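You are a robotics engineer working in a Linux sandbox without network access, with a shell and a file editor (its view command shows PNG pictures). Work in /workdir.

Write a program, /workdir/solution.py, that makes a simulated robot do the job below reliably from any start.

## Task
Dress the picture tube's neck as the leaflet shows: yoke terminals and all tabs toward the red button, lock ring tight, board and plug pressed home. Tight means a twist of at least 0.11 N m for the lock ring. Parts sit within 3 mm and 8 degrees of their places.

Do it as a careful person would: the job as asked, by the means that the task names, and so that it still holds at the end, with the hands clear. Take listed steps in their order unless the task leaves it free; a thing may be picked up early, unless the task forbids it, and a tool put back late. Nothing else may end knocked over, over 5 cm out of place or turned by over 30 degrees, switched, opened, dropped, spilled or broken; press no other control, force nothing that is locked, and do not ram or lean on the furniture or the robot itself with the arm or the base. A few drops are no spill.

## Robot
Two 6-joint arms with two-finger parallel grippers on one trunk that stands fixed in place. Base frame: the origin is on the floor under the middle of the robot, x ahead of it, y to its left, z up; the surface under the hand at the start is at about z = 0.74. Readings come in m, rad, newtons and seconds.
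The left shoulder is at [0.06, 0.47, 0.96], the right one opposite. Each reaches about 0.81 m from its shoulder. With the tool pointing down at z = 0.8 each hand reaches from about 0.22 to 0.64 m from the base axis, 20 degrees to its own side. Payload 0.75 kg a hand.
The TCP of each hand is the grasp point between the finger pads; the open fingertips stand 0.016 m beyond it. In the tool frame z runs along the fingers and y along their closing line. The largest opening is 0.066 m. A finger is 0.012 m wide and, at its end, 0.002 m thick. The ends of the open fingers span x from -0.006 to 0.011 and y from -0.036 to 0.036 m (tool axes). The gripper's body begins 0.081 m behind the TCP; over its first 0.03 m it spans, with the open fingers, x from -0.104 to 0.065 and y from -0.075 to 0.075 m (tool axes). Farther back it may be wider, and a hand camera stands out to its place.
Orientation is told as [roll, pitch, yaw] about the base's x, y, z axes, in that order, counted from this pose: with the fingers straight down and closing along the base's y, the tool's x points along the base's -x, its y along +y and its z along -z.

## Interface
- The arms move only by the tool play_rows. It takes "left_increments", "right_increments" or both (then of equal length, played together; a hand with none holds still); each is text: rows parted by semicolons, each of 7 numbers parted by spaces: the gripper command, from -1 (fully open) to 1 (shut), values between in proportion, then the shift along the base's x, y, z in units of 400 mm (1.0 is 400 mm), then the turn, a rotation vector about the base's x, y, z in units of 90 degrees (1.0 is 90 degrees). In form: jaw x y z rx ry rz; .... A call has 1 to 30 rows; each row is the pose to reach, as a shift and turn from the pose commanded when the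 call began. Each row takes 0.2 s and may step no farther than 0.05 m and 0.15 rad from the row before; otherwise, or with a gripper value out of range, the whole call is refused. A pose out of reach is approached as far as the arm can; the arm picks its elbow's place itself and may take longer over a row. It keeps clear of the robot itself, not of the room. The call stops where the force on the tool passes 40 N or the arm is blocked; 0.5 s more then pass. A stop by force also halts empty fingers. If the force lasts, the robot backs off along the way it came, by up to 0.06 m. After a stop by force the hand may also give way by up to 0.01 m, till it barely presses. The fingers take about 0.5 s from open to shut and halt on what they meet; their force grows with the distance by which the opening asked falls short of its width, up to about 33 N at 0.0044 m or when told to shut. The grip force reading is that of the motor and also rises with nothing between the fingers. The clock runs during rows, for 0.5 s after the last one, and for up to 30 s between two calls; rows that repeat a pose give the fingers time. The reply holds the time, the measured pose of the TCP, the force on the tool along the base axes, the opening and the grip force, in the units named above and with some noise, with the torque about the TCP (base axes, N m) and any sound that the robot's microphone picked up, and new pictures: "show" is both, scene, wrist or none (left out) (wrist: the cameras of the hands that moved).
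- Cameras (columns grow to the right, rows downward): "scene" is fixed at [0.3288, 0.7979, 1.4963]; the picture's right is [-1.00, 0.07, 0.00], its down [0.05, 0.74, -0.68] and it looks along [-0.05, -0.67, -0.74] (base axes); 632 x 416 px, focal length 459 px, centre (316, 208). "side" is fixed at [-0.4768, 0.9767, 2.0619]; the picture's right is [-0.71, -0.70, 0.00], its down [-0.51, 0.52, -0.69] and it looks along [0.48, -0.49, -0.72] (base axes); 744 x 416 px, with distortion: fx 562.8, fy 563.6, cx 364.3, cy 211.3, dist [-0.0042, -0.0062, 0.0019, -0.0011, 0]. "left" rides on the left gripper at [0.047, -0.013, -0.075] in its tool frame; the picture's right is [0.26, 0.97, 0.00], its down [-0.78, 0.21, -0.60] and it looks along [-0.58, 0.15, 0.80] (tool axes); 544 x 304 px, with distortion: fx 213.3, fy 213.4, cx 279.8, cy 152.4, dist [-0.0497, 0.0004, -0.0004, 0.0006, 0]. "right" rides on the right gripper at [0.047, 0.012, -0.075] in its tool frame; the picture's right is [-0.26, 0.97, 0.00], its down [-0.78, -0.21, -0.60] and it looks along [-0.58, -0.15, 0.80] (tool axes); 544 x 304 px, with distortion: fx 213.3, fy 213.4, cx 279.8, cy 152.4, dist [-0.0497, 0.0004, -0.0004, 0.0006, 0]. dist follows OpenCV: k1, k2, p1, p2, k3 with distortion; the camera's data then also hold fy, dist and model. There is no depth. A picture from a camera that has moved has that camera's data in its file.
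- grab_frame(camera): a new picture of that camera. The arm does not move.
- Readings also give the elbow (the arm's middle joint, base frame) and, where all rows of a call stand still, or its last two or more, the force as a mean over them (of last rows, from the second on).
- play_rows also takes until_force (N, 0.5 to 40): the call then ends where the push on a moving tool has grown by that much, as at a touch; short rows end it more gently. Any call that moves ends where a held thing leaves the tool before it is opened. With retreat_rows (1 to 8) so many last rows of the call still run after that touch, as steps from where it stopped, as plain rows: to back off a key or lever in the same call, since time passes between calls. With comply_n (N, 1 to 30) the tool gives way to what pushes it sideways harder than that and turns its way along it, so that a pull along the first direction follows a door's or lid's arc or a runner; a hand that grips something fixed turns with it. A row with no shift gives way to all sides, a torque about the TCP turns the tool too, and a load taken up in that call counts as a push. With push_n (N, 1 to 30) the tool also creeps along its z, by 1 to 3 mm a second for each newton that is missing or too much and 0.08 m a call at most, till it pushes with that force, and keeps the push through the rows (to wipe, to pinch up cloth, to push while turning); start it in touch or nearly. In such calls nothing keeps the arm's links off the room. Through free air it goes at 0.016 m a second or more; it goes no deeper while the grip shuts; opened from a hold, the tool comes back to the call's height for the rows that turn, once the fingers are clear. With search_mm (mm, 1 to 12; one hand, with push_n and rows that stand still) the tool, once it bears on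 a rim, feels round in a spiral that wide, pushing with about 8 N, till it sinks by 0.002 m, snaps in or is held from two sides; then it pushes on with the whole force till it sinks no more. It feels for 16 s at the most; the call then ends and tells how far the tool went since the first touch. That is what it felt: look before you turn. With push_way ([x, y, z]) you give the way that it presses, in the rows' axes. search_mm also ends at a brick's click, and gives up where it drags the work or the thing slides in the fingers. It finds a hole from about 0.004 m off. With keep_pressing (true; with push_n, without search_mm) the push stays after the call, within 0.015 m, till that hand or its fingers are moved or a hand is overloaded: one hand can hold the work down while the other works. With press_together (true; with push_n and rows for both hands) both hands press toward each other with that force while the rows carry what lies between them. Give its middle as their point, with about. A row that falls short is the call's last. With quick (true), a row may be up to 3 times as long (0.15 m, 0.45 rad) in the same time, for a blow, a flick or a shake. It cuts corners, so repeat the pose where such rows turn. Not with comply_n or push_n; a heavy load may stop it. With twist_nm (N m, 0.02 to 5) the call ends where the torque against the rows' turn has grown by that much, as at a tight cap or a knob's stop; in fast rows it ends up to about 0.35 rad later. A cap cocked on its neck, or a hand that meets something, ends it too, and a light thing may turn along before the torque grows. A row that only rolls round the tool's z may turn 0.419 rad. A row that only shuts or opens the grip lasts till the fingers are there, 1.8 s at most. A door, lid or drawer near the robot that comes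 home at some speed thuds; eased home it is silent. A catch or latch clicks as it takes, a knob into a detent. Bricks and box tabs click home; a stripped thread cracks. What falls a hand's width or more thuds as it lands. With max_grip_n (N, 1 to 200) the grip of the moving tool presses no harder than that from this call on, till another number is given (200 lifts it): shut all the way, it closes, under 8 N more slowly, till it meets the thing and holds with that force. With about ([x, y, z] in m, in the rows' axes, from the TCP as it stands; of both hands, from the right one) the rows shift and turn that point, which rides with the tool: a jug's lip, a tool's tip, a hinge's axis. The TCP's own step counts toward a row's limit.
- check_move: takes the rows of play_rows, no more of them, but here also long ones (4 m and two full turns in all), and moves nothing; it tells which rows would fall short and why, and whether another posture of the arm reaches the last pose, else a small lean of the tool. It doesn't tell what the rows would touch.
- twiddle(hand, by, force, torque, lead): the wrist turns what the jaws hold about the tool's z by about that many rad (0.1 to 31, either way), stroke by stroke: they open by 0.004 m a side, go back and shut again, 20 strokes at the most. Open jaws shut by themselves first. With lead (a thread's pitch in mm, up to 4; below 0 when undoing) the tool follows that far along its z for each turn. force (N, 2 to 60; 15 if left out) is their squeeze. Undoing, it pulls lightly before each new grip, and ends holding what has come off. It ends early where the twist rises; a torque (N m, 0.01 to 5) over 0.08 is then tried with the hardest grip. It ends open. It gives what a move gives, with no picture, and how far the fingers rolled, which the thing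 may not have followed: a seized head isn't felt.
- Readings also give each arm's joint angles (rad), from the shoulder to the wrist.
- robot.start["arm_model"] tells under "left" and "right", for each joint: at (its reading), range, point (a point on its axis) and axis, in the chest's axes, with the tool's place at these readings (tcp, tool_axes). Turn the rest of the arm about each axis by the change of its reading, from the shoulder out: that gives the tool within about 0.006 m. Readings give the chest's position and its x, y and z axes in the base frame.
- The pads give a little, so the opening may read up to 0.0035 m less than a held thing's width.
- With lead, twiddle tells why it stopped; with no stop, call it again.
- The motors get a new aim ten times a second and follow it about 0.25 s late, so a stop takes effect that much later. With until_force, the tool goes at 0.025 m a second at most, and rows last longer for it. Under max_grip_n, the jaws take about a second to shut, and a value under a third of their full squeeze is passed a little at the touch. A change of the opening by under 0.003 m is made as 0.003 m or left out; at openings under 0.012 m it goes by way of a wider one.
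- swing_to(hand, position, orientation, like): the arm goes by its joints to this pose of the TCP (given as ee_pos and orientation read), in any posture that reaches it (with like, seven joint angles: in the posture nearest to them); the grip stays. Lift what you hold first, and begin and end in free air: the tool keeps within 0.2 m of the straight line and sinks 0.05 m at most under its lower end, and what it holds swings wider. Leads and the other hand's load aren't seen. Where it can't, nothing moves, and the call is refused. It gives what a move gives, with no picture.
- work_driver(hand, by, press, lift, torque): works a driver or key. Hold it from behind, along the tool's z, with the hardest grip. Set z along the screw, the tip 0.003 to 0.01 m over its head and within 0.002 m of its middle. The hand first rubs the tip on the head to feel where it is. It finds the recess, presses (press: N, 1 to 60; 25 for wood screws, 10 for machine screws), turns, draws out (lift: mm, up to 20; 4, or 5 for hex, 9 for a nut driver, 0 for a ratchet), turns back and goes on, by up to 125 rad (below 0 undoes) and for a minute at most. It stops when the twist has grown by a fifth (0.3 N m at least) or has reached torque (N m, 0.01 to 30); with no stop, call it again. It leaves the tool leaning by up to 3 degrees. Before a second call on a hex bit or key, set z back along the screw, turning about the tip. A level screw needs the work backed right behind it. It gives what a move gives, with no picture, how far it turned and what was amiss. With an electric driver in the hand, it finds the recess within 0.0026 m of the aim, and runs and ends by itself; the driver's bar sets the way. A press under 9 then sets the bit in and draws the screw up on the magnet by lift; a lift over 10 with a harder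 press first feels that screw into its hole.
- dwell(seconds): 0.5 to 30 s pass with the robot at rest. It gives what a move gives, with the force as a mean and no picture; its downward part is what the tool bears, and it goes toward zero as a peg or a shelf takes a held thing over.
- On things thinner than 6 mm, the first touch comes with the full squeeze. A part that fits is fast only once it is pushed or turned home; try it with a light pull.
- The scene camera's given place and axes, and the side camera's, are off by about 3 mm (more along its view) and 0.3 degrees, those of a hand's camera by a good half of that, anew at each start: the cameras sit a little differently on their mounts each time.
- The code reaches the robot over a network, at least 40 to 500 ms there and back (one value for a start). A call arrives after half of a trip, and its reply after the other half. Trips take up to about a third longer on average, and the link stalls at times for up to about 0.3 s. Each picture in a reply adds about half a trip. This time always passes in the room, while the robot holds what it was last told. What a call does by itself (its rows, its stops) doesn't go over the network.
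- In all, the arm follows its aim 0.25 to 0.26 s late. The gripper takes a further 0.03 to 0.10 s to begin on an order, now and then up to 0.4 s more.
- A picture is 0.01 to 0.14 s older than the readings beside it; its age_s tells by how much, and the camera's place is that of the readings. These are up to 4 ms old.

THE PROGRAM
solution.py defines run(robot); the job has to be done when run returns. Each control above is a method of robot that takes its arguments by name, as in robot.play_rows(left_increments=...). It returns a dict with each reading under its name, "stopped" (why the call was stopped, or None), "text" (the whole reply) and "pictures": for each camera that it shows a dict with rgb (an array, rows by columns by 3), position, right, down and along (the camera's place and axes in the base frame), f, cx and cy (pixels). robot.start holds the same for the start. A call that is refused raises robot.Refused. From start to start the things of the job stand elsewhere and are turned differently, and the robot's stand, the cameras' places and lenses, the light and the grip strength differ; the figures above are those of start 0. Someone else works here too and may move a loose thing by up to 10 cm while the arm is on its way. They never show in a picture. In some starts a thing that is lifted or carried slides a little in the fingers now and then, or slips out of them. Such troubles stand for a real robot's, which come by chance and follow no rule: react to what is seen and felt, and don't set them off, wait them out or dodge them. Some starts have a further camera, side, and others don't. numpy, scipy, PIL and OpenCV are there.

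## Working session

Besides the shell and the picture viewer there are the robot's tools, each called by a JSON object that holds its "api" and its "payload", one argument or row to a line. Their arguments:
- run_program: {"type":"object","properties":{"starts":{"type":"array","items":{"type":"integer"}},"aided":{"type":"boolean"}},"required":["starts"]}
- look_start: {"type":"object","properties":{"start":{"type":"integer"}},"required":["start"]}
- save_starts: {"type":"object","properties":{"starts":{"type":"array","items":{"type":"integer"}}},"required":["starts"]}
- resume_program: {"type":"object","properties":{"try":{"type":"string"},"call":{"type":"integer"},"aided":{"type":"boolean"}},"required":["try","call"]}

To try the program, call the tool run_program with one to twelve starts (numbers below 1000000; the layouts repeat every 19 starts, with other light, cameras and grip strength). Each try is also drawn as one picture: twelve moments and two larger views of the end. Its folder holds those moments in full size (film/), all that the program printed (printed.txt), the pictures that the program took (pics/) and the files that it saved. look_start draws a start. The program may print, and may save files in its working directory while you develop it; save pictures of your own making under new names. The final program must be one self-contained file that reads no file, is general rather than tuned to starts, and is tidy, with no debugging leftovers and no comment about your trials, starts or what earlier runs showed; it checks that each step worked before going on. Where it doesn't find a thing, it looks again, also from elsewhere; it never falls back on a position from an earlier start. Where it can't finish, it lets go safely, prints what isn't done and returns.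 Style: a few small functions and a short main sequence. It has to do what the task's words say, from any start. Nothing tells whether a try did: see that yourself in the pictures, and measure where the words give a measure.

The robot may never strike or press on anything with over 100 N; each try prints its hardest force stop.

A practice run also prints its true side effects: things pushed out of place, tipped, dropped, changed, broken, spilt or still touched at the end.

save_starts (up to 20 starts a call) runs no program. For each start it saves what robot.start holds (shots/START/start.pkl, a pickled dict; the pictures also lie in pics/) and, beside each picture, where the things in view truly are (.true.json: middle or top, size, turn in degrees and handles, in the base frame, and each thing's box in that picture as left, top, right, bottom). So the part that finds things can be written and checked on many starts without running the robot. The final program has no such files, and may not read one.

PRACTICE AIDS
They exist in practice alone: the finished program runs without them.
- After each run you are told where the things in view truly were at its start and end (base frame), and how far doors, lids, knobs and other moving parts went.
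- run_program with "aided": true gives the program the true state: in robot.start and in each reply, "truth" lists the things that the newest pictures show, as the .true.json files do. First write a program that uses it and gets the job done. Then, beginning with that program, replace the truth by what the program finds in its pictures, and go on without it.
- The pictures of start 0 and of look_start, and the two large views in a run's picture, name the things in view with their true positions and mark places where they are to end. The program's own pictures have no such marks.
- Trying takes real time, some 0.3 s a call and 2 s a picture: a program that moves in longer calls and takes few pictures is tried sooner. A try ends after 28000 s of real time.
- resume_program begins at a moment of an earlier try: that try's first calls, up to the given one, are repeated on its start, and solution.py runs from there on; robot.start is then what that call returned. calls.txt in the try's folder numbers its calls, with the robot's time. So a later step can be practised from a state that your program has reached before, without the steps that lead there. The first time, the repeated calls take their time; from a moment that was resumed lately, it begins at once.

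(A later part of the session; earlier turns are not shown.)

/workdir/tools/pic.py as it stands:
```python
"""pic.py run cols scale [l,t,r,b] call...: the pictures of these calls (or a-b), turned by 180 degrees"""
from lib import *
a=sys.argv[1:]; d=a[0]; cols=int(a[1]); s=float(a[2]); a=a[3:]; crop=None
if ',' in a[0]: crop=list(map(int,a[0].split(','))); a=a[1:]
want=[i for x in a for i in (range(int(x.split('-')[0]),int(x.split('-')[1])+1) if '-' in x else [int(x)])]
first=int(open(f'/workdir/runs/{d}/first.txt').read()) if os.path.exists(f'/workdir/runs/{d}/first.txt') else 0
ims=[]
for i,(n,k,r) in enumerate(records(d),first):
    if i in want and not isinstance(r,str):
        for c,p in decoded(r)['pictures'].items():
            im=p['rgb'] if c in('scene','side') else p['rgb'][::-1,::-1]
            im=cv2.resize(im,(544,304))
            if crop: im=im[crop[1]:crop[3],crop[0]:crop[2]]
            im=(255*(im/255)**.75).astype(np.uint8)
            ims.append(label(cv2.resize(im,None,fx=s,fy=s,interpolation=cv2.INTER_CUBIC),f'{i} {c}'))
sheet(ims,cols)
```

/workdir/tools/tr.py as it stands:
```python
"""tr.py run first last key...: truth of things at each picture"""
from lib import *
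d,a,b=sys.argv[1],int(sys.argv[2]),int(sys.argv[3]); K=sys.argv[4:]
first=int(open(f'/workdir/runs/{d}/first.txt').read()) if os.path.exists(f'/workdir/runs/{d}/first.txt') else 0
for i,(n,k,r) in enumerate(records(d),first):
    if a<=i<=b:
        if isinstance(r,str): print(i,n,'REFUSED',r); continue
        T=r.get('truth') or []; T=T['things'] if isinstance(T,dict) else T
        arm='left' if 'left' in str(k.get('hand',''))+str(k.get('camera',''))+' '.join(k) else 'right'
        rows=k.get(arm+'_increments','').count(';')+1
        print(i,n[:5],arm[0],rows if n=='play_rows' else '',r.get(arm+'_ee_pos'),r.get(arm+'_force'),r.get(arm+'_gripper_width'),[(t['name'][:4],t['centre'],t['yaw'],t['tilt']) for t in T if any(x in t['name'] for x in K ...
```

```bash
cd /workdir; f(){ sed 's/np.float64//g' | cut -c1-170; }; grep -B14 -A12 "does not get" runs/044_start1/log.txt | f; cd tools; python3 tr.py 044_start4 649 680 lock | cut -c1-170; grep -B22 -A14 "ring does not go on" ../runs/044_start4/log.txt | f
```

```text
   cushion [0.56] [-0.  0. -0. -0. -0. -0.]
   cushion [0.43] [ 6.73  6.73  0.   -0.    0.   -0.  ]
   miss [-0.37  0.23 -0.84  0.34 -0.16 -0.01] shift [-0. -0. -0.]
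   down [ 0.08  0.81 -1.04  0.35 -0.09  0.01] 4.8 [0.6, -0.9, -0.8]
   shoulder 61 0.0
== checkpoint 94 yoke cpu 59
yoke left cost 0.01 lean 8 True [ 0.34  0.48  1.68  0.12  0.92 -0.55] cpu 59 183.4
   mark [-0.06 -0.12  1.08 -0.42  0.13  0.07] True 0.9
   mark [-0.06  0.38  0.03 -0.02  0.04  0.05] True 0.83
   width 0.0287 0.03 27.9 [ 0.44 -0.17 -0.36 -0.05  0.01 -0.24]
   grip [0.6  0.62 0.31 0.16 0.15 0.66 0.06 0.6  0.25 0.54 0.62 0.29 0.11 0.62 0.27 0.17 0.31 0.04 0.   0.   0.17 0.   0.   0.   0.   0.05 0.   0.   0.29 0.07 0.   0.   0
   grip [0.78 0.65] [ 0.  0.  0.  0.  0. -0.] 0.0287
   miss [ 0.66 -1.25  0.33 -0.33 -0.02 -0.04] shift [-0. -0. -0.]
   miss [-1.49  1.81  0.33  0.51  0.36  0.  ] shift [-0. -0. -0.]
Setback: the left arm does not get to its place.
   grip [0.79 0.6 ] [ 0.  0.  0.  0.  0. -0.] 0.0287
   miss [-0.7  -2.08  0.79 -0.07 -0.    0.39] shift [-0. -0. -0.]
   grip [0.79 0.61] [ 0.  0.  0.  0.  0. -0.] 0.0287
   miss [-0.9  -0.95 -0.95 -0.17  0.16  0.22] shift [-0. -0. -0.]
   miss [-0.16  4.58  0.54  0.09  0.01 -0.26] shift [0.09 3.32 0.18]
   miss [ 0.53  0.85 -2.16  0.16  0.05 -0.17] shift [1.15 2.51 0.06]
   miss [ 0.17  0.68 -0.13  0.07 -0.02 -0.02] shift [0.87 2.32 0.06]
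   entered [ 2.81  3.64 -8.48  2.54 -3.01 -9.9 ] share 0.65 tipped 10.5 [3.5, -4.6, -0.3]
   down [-4.83 -6.12  3.83  0.01  0.41  0.18] -63.6 [-4.1, 4.8, -1.6]
   seated [0.   0.   0.91] tilt 0.6 spin -0.3 [0.84 0.9 ]
== checkpoint 164 red ring cpu 65
red ring left cost 0.00 lean 8 True [ 0.45  0.3   2.33 -0.13  0.45  0.6 ] cpu 65 299.9
649 play_ l 26 [0.376, 0.1968, 0.9136] [2.7, -1.3, 2.3] 0.0397 [('lock', [0.376, 0.2, 0.898], -109.0, 0)] stopped in row 4 (left hand): the torque grew by the amount aske
650 play_ l 2 [0.3761, 0.197, 0.9135] [2.7, -2.4, 2.2] 0.0397 [('lock', [0.376, 0.2, 0.898], -109.0, 0)]  
651 play_ l 3 [0.3787, 0.1945, 0.9135] [4.3, -3.7, -1.9] 0.0536 [('lock', [0.376, 0.2, 0.898], -109.0, 0)]  
652 play_ l 10 [0.3795, 0.1919, 0.9179] [-4.0, 4.8, -1.2] 0.0536 [('lock', [0.375, 0.2, 0.898], -130.0, 0)]  
653 grab_ l  None None None [('lock', [0.375, 0.2, 0.898], -130.0, 0)]  
654 play_ l 10 [0.3802, 0.1896, 0.9211] [-2.1, 0.7, -1.0] 0.0536 [('lock', [0.376, 0.2, 0.898], -130.0, 0)]  
655 play_ l 6 [0.3772, 0.1961, 0.9115] [2.0, -1.5, -1.4] 0.0536 [('lock', [0.376, 0.2, 0.898], -130.0, 0)]  
656 play_ l 4 [0.3732, 0.1953, 0.9138] [-3.5, 0.7, -1.9] 0.0536 [('lock', [0.376, 0.2, 0.898], -130.0, 0)]  
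657 play_ l 4 [0.3729, 0.1953, 0.9135] [-0.1, 1.0, -1.3] 0.0536 [('lock', [0.376, 0.2, 0.898], -130.0, 0)]  
658 play_ l 4 [0.3737, 0.1966, 0.913] [-2.8, 3.0, -1.9] 0.0536 [('lock', [0.376, 0.2, 0.898], -130.0, 0)]  
659 play_ l 4 [0.3744, 0.1962, 0.9128] [0.1, 1.0, -1.7] 0.0536 [('lock', [0.376, 0.2, 0.898], -130.0, 0)]  
660 play_ l 4 [0.3742, 0.1949, 0.9145] [1.1, -0.8, -1.0] 0.0536 [('lock', [0.376, 0.2, 0.898], -130.0, 0)]  
661 play_ l 4 [0.3741, 0.1993, 0.9137] [-3.0, 1.9, -1.5] 0.0536 [('lock', [0.376, 0.2, 0.898], -130.0, 0)]  
662 play_ l 4 [0.3784, 0.1945, 0.9168] [2.3, -2.4, 0.6] 0.0536 [('lock', [0.376, 0.2, 0.898], -130.0, 0)]  
663 play_ l 11 [0.3796, 0.1929, 0.9597] [2.3, -2.6, -0.1] 0.0536 [('lock', [0.376, 0.2, 0.898], -130.0, 0)]  
664 play_ l 3 [0.3796, 0.193, 0.9598] [2.5, -2.7, 0.4] 0.0536 [('lock', [0.376, 0.2, 0.898], -130.0, 0)]  
665 swing l  [0.3795, 0.195, 0.9908] [0.5, 0.1, -4.6] 0.0536 [('lock', [0.376, 0.2, 0.898], -130.0, 0)]  
666 swing l  [0.3761, 0.2002, 0.9675] [1.6, -0.6, 1.6] 0.0536 [('lock', [0.376, 0.2, 0.898], -130.0, 0)]  
667 swing l  [0.3754, 0.2004, 0.969] [-4.6, 4.6, -2.7] 0.0536 [('lock', [0.376, 0.2, 0.898], -130.0, 0)]  
668 grab_ l  None None None [('lock', [0.376, 0.2, 0.898], -130.0, 0)]  
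669 play_ l 5 [0.3751, 0.2024, 0.9481] [-0.2, 0.8, -0.9] 0.0536 [('lock', [0.376, 0.2, 0.898], -130.0, 0)]  
670 play_ l 5 [0.3748, 0.1998, 0.949] [-1.3, 2.0, -1.7] 0.0536 [('lock', [0.376, 0.2, 0.898], -130.0, 0)]  
671 play_ l 4 [0.3752, 0.199, 0.9506] [2.6, -1.5, -0.3] 0.0536 [('lock', [0.376, 0.2, 0.898], -130.0, 0)]  
672 play_ l 4 [0.3741, 0.1987, 0.951] [-1.7, 2.9, -2.0] 0.0536 [('lock', [0.376, 0.2, 0.898], -130.0, 0)]  
673 play_ l 4 [0.3766, 0.1962, 0.9556] [2.7, -1.1, 1.5] 0.0536 [('lock', [0.376, 0.2, 0.898], -130.0, 0)]  
674 play_ l 4 [0.3763, 0.1957, 0.9556] [1.4, -1.4, 1.2] 0.0536 [('lock', [0.376, 0.2, 0.898], -130.0, 0)]  
675 play_ l 4 [0.3771, 0.1987, 0.9561] [4.8, -3.8, 1.0] 0.0536 [('lock', [0.376, 0.2, 0.898], -130.0, 0)]  
676 play_ l 4 [0.3747, 0.1946, 0.955] [2.2, -2.7, 0.4] 0.0536 [('lock', [0.376, 0.2, 0.898], -130.0, 0)]  
677 grab_ l  None None None [('lock', [0.376, 0.2, 0.898], -130.0, 0)]  
678 play_ l 8 [0.3764, 0.2003, 0.9086] [1.0, -0.7, -0.9] 0.0536 [('lock', [0.376, 0.2, 0.898], -130.0, 0)]  
679 play_ l 4 [0.374, 0.1962, 0.9126] [0.6, -0.6, -1.9] 0.0536 [('lock', [0.376, 0.2, 0.898], -130.0, 0)]  
680 play_ l 4 [0.3771, 0.1987, 0.9143] [0.7, -0.4, 0.3] 0.0536 [('lock', [0.376, 0.2, 0.898], -130.0, 0)]  
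   mark [ 0.17 -0.38 -0.05 -0.02 -0.01  0.21] True 0.95
   width 0.0434 0.045 28.9 [-0.28  0.24 -0.39 -0.04  0.16  0.04]
   grip [0.71 0.93] [ 0.56 -0.71 -0.1  -0.55 -0.73 -0.07] 0.0434
   grip [0.99 0.88] [-0.  0.  0.  0.  0. -0.] 0.0434
   miss [-0.2   0.53  1.2   0.32  0.04  0.19] shift [-0.26  0.37  0.04]
   miss [-0.01  0.95  0.82 -0.17  0.03 -0.23] shift [-0.13  0.14 -0.03]
   miss [ 0.71  0.27 -0.06  0.01  0.23 -0.05] shift [-0.16  0.24  0.16]
   entered [ 1.44 -0.66 -8.85  0.4   0.92  0.85] share 0.89 tipped 1.4 [0.3, 0.9, -1.6]
   down [-0.6  -0.38  0.76  0.22  0.14  0.08] 4.9 [-0.7, 0.2, -1.4]
   seated [-0.27 -0.13  0.25] tilt 2.6 spin 0.5 [0.9  0.74]
== checkpoint 157 red ring cpu 66
red ring left cost 1.07 lean 24 True [ 1.13  1.1   0.79 -0.21  0.85  0.39] cpu 67 291.6
   mark [0.01 0.01 0.1  0.1  0.3  0.06] True 0.89
   mark [ 0.   -0.09  0.02  0.    0.03  0.1 ] True 0.85
   width 0.045 0.045 29.0 [-2.53 -0.11 -2.26  0.06 -0.15 -0.31]
   grip [0.72 0.88] [-0.02 -0.65  0.51 -0.89  1.15  0.43] 0.045
   grip [0.98 0.89] [ 0.  0.  0. -0.  0. -0.] 0.045
   miss [ 0.45  0.22 -1.13  0.21 -0.37  0.18] shift [0.01 0.36 0.17]
   miss [-0.81  0.19  1.08 -0.13  0.37 -0.24] shift [ 0.26  0.03 -0.34]
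   entered [ 0.43 -0.54 -6.86 -7.54 -6.03 -3.61] share 0.6 tipped 10.1 [-2.4, 3.1, -2.6]
   grip [0.21 0.9 ] [  2.03  -0.1   -0.44   0.55 -11.35   0.81] 0.045
   examined red ring [286.34 358.79 755.24] slant 1 [(0.92), (0.96), (0.85)]
Setback: the red ring does not go on.
   examined red ring [286.31 358.89 755.1 ] slant 0 [(0.91), (0.98), (0.87)]
red ring left cost 0.01 lean 8 True [ 0.39  0.25  2.44  0.17  0.54 -2.45] cpu 101 411.3
   mark [ 0.23 -0.05  0.02  0.   -0.02  0.09] True 0.91
   mark [ 0.25 -0.01  0.75 -0.28  0.17  0.17] True 0.89
   width 0.0434 0.045 28.9 [ 0.15 -0.07 -0.64 -0.04 -0.04 -0.42]
   grip [0.62 0.98] [ 0.19  0.32  1.    2.83  1.5  -0.65] 0.0434
   grip [1.03 0.89] [ 0. -0.  0. -0.  0. -0.] 0.0434
   miss [ 0.09 -0.86 -0.46  0.25 -0.23 -0.2 ] shift [-0.03 -0.5   0.48]
   miss [ 0.83  0.27 -0.72  0.29 -0.19 -0.12] shift [-0.13 -0.35  0.68]
   entered [-0.03  0.37 -6.5  -0.84  0.54 -0.66] share 0.9 tipped 1.0 [-2.1, 2.4, -2.6]
   down [-0.35  0.87  1.    0.26  0.27 -0.3 ] 6.5 [1.0, -2.4, -1.1]
   seated [ 0.28 -0.46 -0.07] tilt 2.2 spin 0.6 [0.93 0.86]
== checkpoint 247 spacer cpu 105
   examined spacer [371.93 513.58 756.49] slant 1 [(0.9), (0.98), (0.89)]
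```

```bash
cd /workdir; grep "cushion\|yoke" runs/044_start1/bias.txt; cd tools; python3 tr.py 044_start1 104 160 yoke "picture tube" | grep -v "^[0-9]* play_ l 4" | cut -c1-190; python3 pic.py 044_start1 3 .85 104-160
```

```text
88 cushion left 0.07 0.54 5.16 1 0.5 40
104 play_ l 6 [0.4799, 0.3026, 0.8303] [-3.3, 1.8, -1.2] 0.0438 [('defl', [0.478, 0.297, 0.791], -19.0, 0), ('pict', [0.425, 0.1, 0.841], -90.0, 0)]  
106 play_ l 3 [0.4807, 0.3018, 0.8321] [-4.0, 1.9, -0.4] 0.0287 [('defl', [0.478, 0.297, 0.791], -18.0, 0), ('pict', [0.425, 0.1, 0.841], -90.0, 0)]  
107 play_ l 12 [0.4766, 0.3047, 0.8739] [2.6, -0.9, -2.1] 0.0287 [('defl', [0.474, 0.3, 0.833], -18.0, 0), ('pict', [0.425, 0.1, 0.841], -90.0, 0)]  
108 grab_ l  None None None [('defl', [0.474, 0.3, 0.833], -18.0, 0), ('pict', [0.425, 0.1, 0.841], -90.0, 0)]  
109 swing l  [0.4604, 0.1676, 1.102] [-11.2, 7.9, -10.3] 0.0287 [('defl', [0.465, 0.165, 1.062], -81.0, 13), ('pict', [0.425, 0.1, 0.841], -90.0, 0)]  
110 swing l  [0.4172, 0.096, 1.0248] [-9.1, 10.1, -7.1] 0.0287 [('defl', [0.417, 0.095, 0.983], -91.0, 12), ('pict', [0.425, 0.1, 0.841], -90.0, 0)]  
112 grab_ l  None None None [('defl', [0.421, 0.1, 0.979], -90.0, 12), ('pict', [0.425, 0.1, 0.841], -90.0, 0)]  
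113 play_ l 5 [0.4214, 0.0984, 1.0052] [-5.5, 5.4, -6.8] 0.0287 [('defl', [0.422, 0.097, 0.963], -90.0, 12), ('pict', [0.425, 0.1, 0.841], -90.0, 0)]  
121 grab_ l  None None None [('defl', [0.423, 0.097, 0.964], -90.0, 11), ('pict', [0.425, 0.1, 0.841], -90.0, 0)]  
130 play_ l 6 [0.4262, 0.1018, 1.0226] [2.8, -4.7, -1.3] 0.0287 [('defl', [0.427, 0.101, 0.981], -89.0, 12), ('pict', [0.425, 0.1, 0.841], -90.0, 0)]  
134 grab_ l  None None None [('defl', [0.422, 0.101, 0.98], -90.0, 12), ('pict', [0.425, 0.1, 0.841], -90.0, 0)]  
137 grab_ l  None None None [('defl', [0.422, 0.099, 0.978], -90.0, 12), ('pict', [0.425, 0.1, 0.841], -90.0, 0)]  
138 play_ l 5 [0.4213, 0.1004, 1.0075] [-3.6, 3.0, -5.0] 0.0287 [('defl', [0.421, 0.099, 0.966], -90.0, 12), ('pict', [0.425, 0.1, 0.841], -90.0, 0)]  
140 grab_ l  None None None [('defl', [0.422, 0.098, 0.964], -90.0, 12), ('pict', [0.425, 0.1, 0.841], -90.0, 0)]  
149 grab_ l  None None None [('defl', [0.421, 0.099, 0.961], -90.0, 9), ('pict', [0.425, 0.1, 0.841], -90.0, 0)]  
155 grab_ l  None None None [('defl', [0.422, 0.099, 0.964], -90.0, 9), ('pict', [0.425, 0.1, 0.841], -90.0, 0)]  
156 play_ l 27 [0.4222, 0.1028, 1.0001] [1.1, -3.5, -2.0] 0.0287 [('defl', [0.421, 0.1, 0.958], -90.0, 8), ('pict', [0.425, 0.1, 0.841], -90.0, 0)]  
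157 play_ l 27 [0.4228, 0.1025, 0.9959] [3.5, -4.6, -0.3] 0.0287 [('defl', [0.422, 0.099, 0.954], -90.0, 8), ('pict', [0.425, 0.1, 0.841], -90.0, 0)]  
158 grab_ l  None None None [('defl', [0.422, 0.099, 0.954], -90.0, 8), ('pict', [0.425, 0.1, 0.841], -90.0, 0)]  
159 play_ l 26 [0.4254, 0.1061, 0.9093] [-4.1, 4.8, -1.6] 0.0287 [('defl', [0.423, 0.1, 0.867], -91.0, 1), ('pict', [0.425, 0.1, 0.841], -90.0, 0)]  
160 play_ l 3 [0.4252, 0.1065, 0.9095] [-4.9, 5.5, -0.6] 0.0388 [('defl', [0.423, 0.1, 0.867], -91.0, 0), ('pict', [0.425, 0.1, 0.841], -90.0, 0)]  
```

View /workdir/v/a.png

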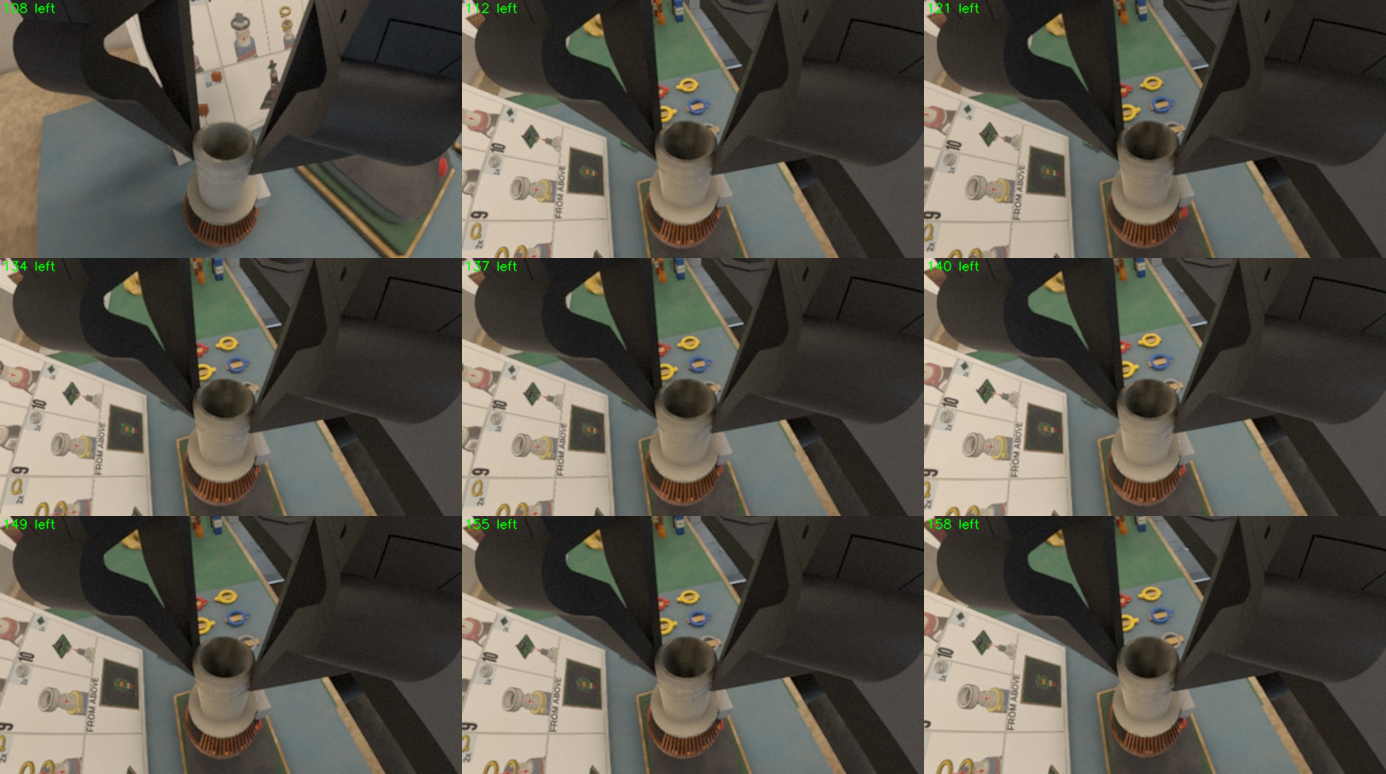

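```bash
cd /workdir; wc -l src/*.py dev/*.py tools/*.py
```

```text
   123 src/10_geom.py
   170 src/15_shapes.py
   238 src/20_arm.py
   236 src/30_vision.py
   105 src/40_map.py
   222 src/50_bench.py
   209 src/55_ways.py
   262 src/60_hold.py
   152 src/65_seat.py
   207 src/70_finish.py
    37 dev/base0.py
    14 dev/c1.py
    30 dev/d1.py
    19 dev/e1.py
    33 dev/e2.py
    23 dev/e3.py
    39 dev/e4.py
    31 dev/k2.py
    19 dev/kin.py
    46 dev/m1.py
    18 dev/m2.py
    27 dev/m3.py
    18 dev/m4.py
     7 dev/m5.py
    17 dev/r1.py
    25 dev/r2.py
    64 dev/rec.py
    13 dev/s1.py
    10 dev/trials.py
    62 dev/vis0.py
     3 dev/x1.py
    25 dev/x2.py
    66 dev/x3.py
     9 dev/x4.py
    12 dev/x5.py
    12 tools/bp.py
    38 tools/bundle.py
    12 tools/c1.py
    19 tools/col.py
     7 tools/crop.py
     9 tools/d1.py
    25 tools/dim.py
    55 tools/dims.py
     8 tools/ed.py
    18 tools/fg.py
    29 tools/fr.py
    27 tools/fr2.py
    10 tools/g1.py
    10 tools/g2.py
    17 tools/ik1.py
    16 tools/l7.py
    76 tools/lib.py
    15 tools/m2a.py
    20 tools/mont.py
    16 tools/names.py
    14 tools/p1.py
    20 tools/p2.py
    16 tools/pic.py
    12 tools/pl.py
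    54 tools/pose.py
     6 tools/q1.py
    15 tools/q2.py
    16 tools/q3.py
    27 tools/sv.py
     9 tools/sv2.py
    17 tools/sv3.py
    16 tools/sw.py
    38 tools/t1.py
    65 tools/t2.py
    14 tools/t3.py
    34 tools/t4.py
    16 tools/t5.py
    14 tools/t6.py
    14 tools/t7.py
    11 tools/tr.py
    14 tools/tube.py
    19 tools/vt.py
    10 tools/w1.py
    10 tools/w2.py
  3511 total
```

```bash
cd /workdir; cat src/10_geom.py src/15_shapes.py
```

```text
import functools
import itertools
from dataclasses import dataclass, field

import cv2
import numpy as np
from scipy import ndimage
from scipy.spatial import ConvexHull
from scipy.spatial.transform import Rotation

MM = 0.001
DEG = np.pi / 180
X, Y, Z = np.eye(3)
SKEW = np.array([np.cross(np.eye(3), axis).ravel() for axis in (X, Y, Z)])
inverse = np.linalg.inv


class Trouble(Exception):
    """A step did not work out."""


class Lost(Exception):
    """A thing is not to be found, so the job cannot go on."""


class BadGrip(Trouble):
    """The held part has to be laid down and taken anew."""


# ---------------------------------------------------------------- geometry
# Poses are 4 x 4 matrices. Most helpers also take whole stacks of their arguments.

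def length(vector):
    return np.sqrt(np.square(vector).sum(-1))


def unit(vector):
    return vector / (length(vector)[..., None] + 1e-12)


def wrap(angle, period=2 * np.pi):
    return (angle + period / 2) % period - period / 2


def ramp(value, zero, one):
    return np.clip((value - zero) / (one - zero), 0, 1)


def rot(vector):
    """Rotation matrix of a rotation vector."""
    vector = np.asarray(vector, float)
    angle = length(vector)[..., None, None] + 1e-12
    skew = (vector @ SKEW).reshape(*vector.shape, 3) / angle
    return np.eye(3) + np.sin(angle) * skew + (1 - np.cos(angle)) * skew @ skew


def turn(axis, angle):
    return rot(np.multiply.outer(angle, axis))


def frame(origin=(0, 0, 0), axes=np.eye(3)):
    pose = np.zeros(np.broadcast_shapes(np.shape(origin)[:-1], np.shape(axes)[:-2]) + (4, 4))
    pose[..., :3, :3], pose[..., :3, 3], pose[..., 3, 3] = axes, origin, 1
    return pose


def spot(pose):
    return pose[..., :3, 3]


def upright(origin, yaw=0.0):
    return frame(origin, turn(Z, yaw))


def apply(pose, points):
    return points @ np.swapaxes(pose[..., :3, :3], -1, -2) + spot(pose)[..., None, :]


def shifted(pose, shift):
    return frame(spot(pose) + shift, pose[..., :3, :3])


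def nudge(change):
    """The pose given by six numbers: a shift and a rotation vector."""
    return frame(change[..., :3], rot(change[..., 3:6]))


def offset(a, b):
    """The six numbers that lead from pose a to pose b, in a's axes."""
    step = inverse(a) @ b
    turned = Rotation.from_matrix(step[..., :3, :3].reshape(-1, 3, 3)).as_rotvec()
    return np.concatenate([spot(step), turned.reshape(spot(step).shape)], -1)


def gap(a, b):
    """Distance and angle between two poses."""
    step = offset(a, b)
    return length(step[..., :3]), length(step[..., 3:])


def heading(pose):
    return np.arctan2(pose[..., 1, 0], pose[..., 0, 0])


def angle_between(a, b):
    return np.arccos(np.clip((a * b).sum(-1), -1, 1))


def slant(pose):
    """Angle between a pose's z axis and the vertical."""
    return angle_between(pose[..., :3, 2], Z)


def hand_axes(yaw, lean=0.0):
    """Tool axes with the fingers down, then leant so that they point along the yaw."""
    return turn(Z, yaw) @ turn(Y, np.pi - lean)


def linearise(function, count):
    """Value and derivatives at zero of a function of count numbers."""
    values = function(np.eye(count + 1, count, -1) * 1e-5)
    return values[0], np.moveaxis(values[1:] - values[0], 0, -1) / 1e-5


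# ---------------------------------------------------------------- shapes (sizes in millimetres)

class Pipe:
    """An upright cylinder, hollow if it has a bore. Edges are measured only where their rounding is given."""

    def __init__(self, colour, radius, bore, heights, rounding=None):
        self.colour, self.rounding = colour, rounding
        self.radius, self.bore = radius * MM, bore * MM
        self.low, self.high = np.array(heights) * MM
        self.points = np.concatenate([self.circle(self.radius, z, 6 * MM)
                                      for z in np.linspace(self.low, self.high, 2 + int((self.high - self.low) / 0.015))])

    @staticmethod
    def circle(radius, z, spacing):
        angles = np.linspace(0, 2 * np.pi, int(2 * np.pi * radius / spacing) + 4, endpoint=False)
        return np.column_stack([radius * np.cos(angles), radius * np.sin(angles), np.full(len(angles), z)])

    @staticmethod
    def within(radius, origin, rays):
        a, b = np.square(rays[:, :2]).sum(1) + 1e-12, rays[:, :2] @ origin[:2]
        square = b * b - a * (origin[:2] @ origin[:2] - radius ** 2)
        root = np.where(square > 0, np.sqrt(abs(square)), -np.inf)
        return (-b - root) / a, (-b + root) / a

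    def hit(self, origin, rays):
        """How far along each ray the solid begins."""
        ends = np.array([[self.low - origin[2]], [self.high - origin[2]]]) / (rays[:, 2] + 1e-12)
        enter, leave = self.within(self.radius, origin, rays)
        near, far = np.maximum(ends.min(0), enter), np.minimum(ends.max(0), leave)
        if self.bore:
            enter, leave = self.within(self.bore, origin, rays)
            near = np.where((enter < near) & (near < leave), leave, near)
        return np.where((0 < near) & (near < far), near, np.inf)

    def distance(self, points):
        r = length(points[:, :2])
        across = np.maximum(r - self.radius, self.bore - r if self.bore else -1)
        along = np.maximum(self.low - points[:, 2], points[:, 2] - self.high)
        return np.where((across > 0) & (along > 0), np.hypot(across, along), np.maximum(across, along))

    def edges(self, eye, spacing):
        """Points on the rims and on the outline as seen from eye, each with the edge's direction."""
        for radius, z in itertools.product({self.radius, self.bore} - {0}, (self.low, self.high)):
            points = self.circle(radius, z, spacing)
            yield points, unit(np.cross(Z, points))
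        if length(eye[:2]) > self.radius:
            heights = np.arange(self.low + spacing, self.high - spacing, spacing)
            for side in (-1, 1):
                angle = np.arctan2(eye[1], eye[0]) + side * np.arccos(self.radius / length(eye[:2]))
                yield turn(Z, angle)[:, 0] * self.radius + np.outer(heights, Z), np.tile(Z, (len(heights), 1))


class Block:
    """A box, or a tapered one if its far end has other sides."""

    def __init__(self, colour, xs, ys, heights, rounding=None, far=None, spacing=12):
        self.colour, self.rounding = colour, rounding
        self.low, self.high = np.array(sorted(heights)) * MM
        ends = zip(((xs, ys), far or (xs, ys)), heights)
        self.corners = np.array([[[(x, y, z) for y in end[1]] for x in end[0]] for end, z in ends]) * MM
        self.planes = np.unique(ConvexHull(self.corners.reshape(-1, 3)).equations.round(9), axis=0)
        points = self.corners
        for axis in range(3):
            count = min(2 + int(length(np.diff(self.corners, axis=axis)).max() / MM / spacing), 12)
            points = np.linspace(points.take(0, axis), points.take(1, axis), count, axis=axis)
        points = points.reshape(-1, 3)
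        self.points = points[self.distance(points) > -0.1 * MM]

    def hit(self, origin, rays):
        """How far along each ray the solid begins."""
        rate = self.planes[:, :3] @ rays.T + 1e-12
        crossing = -(self.planes @ np.append(origin, 1))[:, None] / rate
        near, far = np.where(rate < 0, crossing, 0).max(0), np.where(rate > 0, crossing, np.inf).min(0)
        return np.where((0 < near) & (near < far), near, np.inf)

    def distance(self, points):
        return (self.planes[:, :3] @ points.T + self.planes[:, 3:]).max(0)

    def edges(self, eye, spacing):
        """Points on the edges, each with the edge's direction."""
        for axis in range(3):
            for a, b in zip(*(self.corners.take(end, axis).reshape(4, 3) for end in (0, 1))):
                points = np.linspace(a, b, 2 + int(length(b - a) / spacing))[1:-1]
                yield points, np.tile(unit(b - a), (len(points), 1))


class Shape:
    """Solids that belong together. The origin is under the middle; tabs and terminals point along x."""

    def __init__(self, *solids, period=2 * np.pi, level=None):
        self.solids, self.period = solids, period
        self.points = np.concatenate([solid.points for solid in solids])
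        self.height = self.points[:, 2].max()
        self.level = self.height if level is None else level * MM
        self.size = length(self.points).max()
        self.radius = length(self.points[:, :2]).max()
        self.colours = sorted({solid.colour for solid in solids} - {"any"})

    def distance(self, pose, points):
        local = apply(inverse(pose), points)
        return np.min([solid.distance(local) for solid in self.solids], axis=0)


def cast(rays, placed):
    """Depth and colour of what rays from the origin meet first among (shape, pose) pairs."""
    depth, colour = np.full(len(rays), np.inf), np.full(len(rays), "any", "U8")
    for shape, pose in placed:
        origin, local = spot(inverse(pose)), rays @ pose[:3, :3]
        for solid in shape.solids:
            hit = solid.hit(origin, local)
            nearer = hit < depth
            depth[nearer], colour[nearer] = hit[nearer], solid.colour
    return depth, colour


def plus_minus(*halves):
    return [(-half, half) for half in halves]


def magnet(colour):
    return Shape(Pipe(colour, 23, 15.3, (0, 4), 1.6), Block(colour, (21, 33), (-5, 5), (0.5, 3.1), 1.2))


@functools.cache
def finger_pair(opening, margin):
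    inner = opening / 2 - margin
    return Shape(*(Block("any", (-2 - margin, 8 + margin), (side * inner, side * (inner + 2 + 2 * margin)),
                         (16 + margin, -56), far=((-33 - margin, 34 + margin), (side * (inner + 5), side * (inner + 29))),
                         spacing=7) for side in (-1, 1)))


def fingers(opening, margin=0):
    """The fingers in the tool frame."""
    return finger_pair(round(opening / MM), margin)


ROUND = 0.0
SHAPES = {
    "cushion": Shape(Pipe("black", 28, 19.3, (0, 6), 3), period=ROUND),
    "yoke": Shape(Pipe("cream", 15.1, 0, (38, 86.2), 4), Pipe("cream", 23, 0, (33.7, 38), 1),
                  Block("cream", (22.5, 33), (-10.7, 10.7), (11.3, 29.8), 0.5),
                  Pipe("copper", 27.5, 0, (0, 9)), Pipe("copper", 24.5, 0, (9, 21)), Pipe("any", 21.5, 0, (21, 34)),
                  level=45),
    "red ring": magnet("red"), "blue ring": magnet("blue"), "yellow ring": magnet("yellow"),
    "spacer": Shape(Pipe("grey", 21.2, 15.5, (0, 3), 1.4), period=ROUND),
    "lock ring": Shape(Pipe("white", 21, 15.2, (10.5, 12), 1.4), Pipe("any", 21, 15.2, (0, 10.5)), period=ROUND),
    "board": Shape(Block("green", *plus_minus(23, 23), (13, 14.8), 0.5),
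                   Block("dark", *plus_minus(6, 10), (14.8, 24.7), 1.5),
                   Block("any", *plus_minus(8, 10), (0, 13)), period=np.pi, level=15),
    "plug": Shape(Block("orange", *plus_minus(6, 10), (0, 16), 1.2),
                  *(Block("brass", (-1.2, 1.2), (y - 1.2, y + 1.2), (-7.5, 0), 1.2) for y in (-5, 5)),
                  period=np.pi, level=8),
    "holder": Shape(Block("wood", *plus_minus(11, 15), (0, 10), 1), period=np.pi),
    "tube": Shape(Block("wood", *plus_minus(76, 92), (2, 8), 4), Block("felt", *plus_minus(71, 87), (0, 9)),
                  Block("slate", *plus_minus(52, 68), (8, 28), far=plus_minus(65, 82)),
                  Block("slate", *plus_minus(65, 82), (28, 68), far=plus_minus(28, 28)),
                  Block("red", (40, 53), (-7, 7), (50, 59)),
                  Pipe("glass", 30, 0, (68.5, 69.7), 0), Pipe("glass", 15, 0, (69.7, 80)),
                  Pipe("glass", 11.5, 0, (69.7, 174), 5), Block("dark", *plus_minus(4.9, 7.1), (174, 185), 2), level=10),
}
SOLDER_PADS = np.array([(x, y, 14.8) for x, y in
                        ((-18, 14.5), (20, 8), (-13, 9.5), (-17, -8.5), (-14.5, 17.5), (21, -10.5))]) * MM
REST = Shape(Block("any", *plus_minus(29, 6.5), (-8, 0)))
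PLATFORM = Shape(Block("any", (-300, 195), (-800, 800), (700, 835), spacing=999))
LEAFLET = Shape(Block("any", (128, 335), (-215, 215), (0, 270), far=((320, 335), (-215, 215)), spacing=999))
JOB_BOARD = Shape(Block("any", (-200, 330), (-360, 360), (-20, 0), spacing=999))
HAND = Shape(Block("any", (-26, 26), (-79, 79), (-96, -74)), Block("any", (37, 58), (-22, 22), (-88, -66)),
             Block("any", (-42, 24), (-36, 36), (-135, -82)), Block("any", (-116, -42), (-36, 36), (-138, -94)),
             Pipe("any", 44, 0, (-230, -135)))
```

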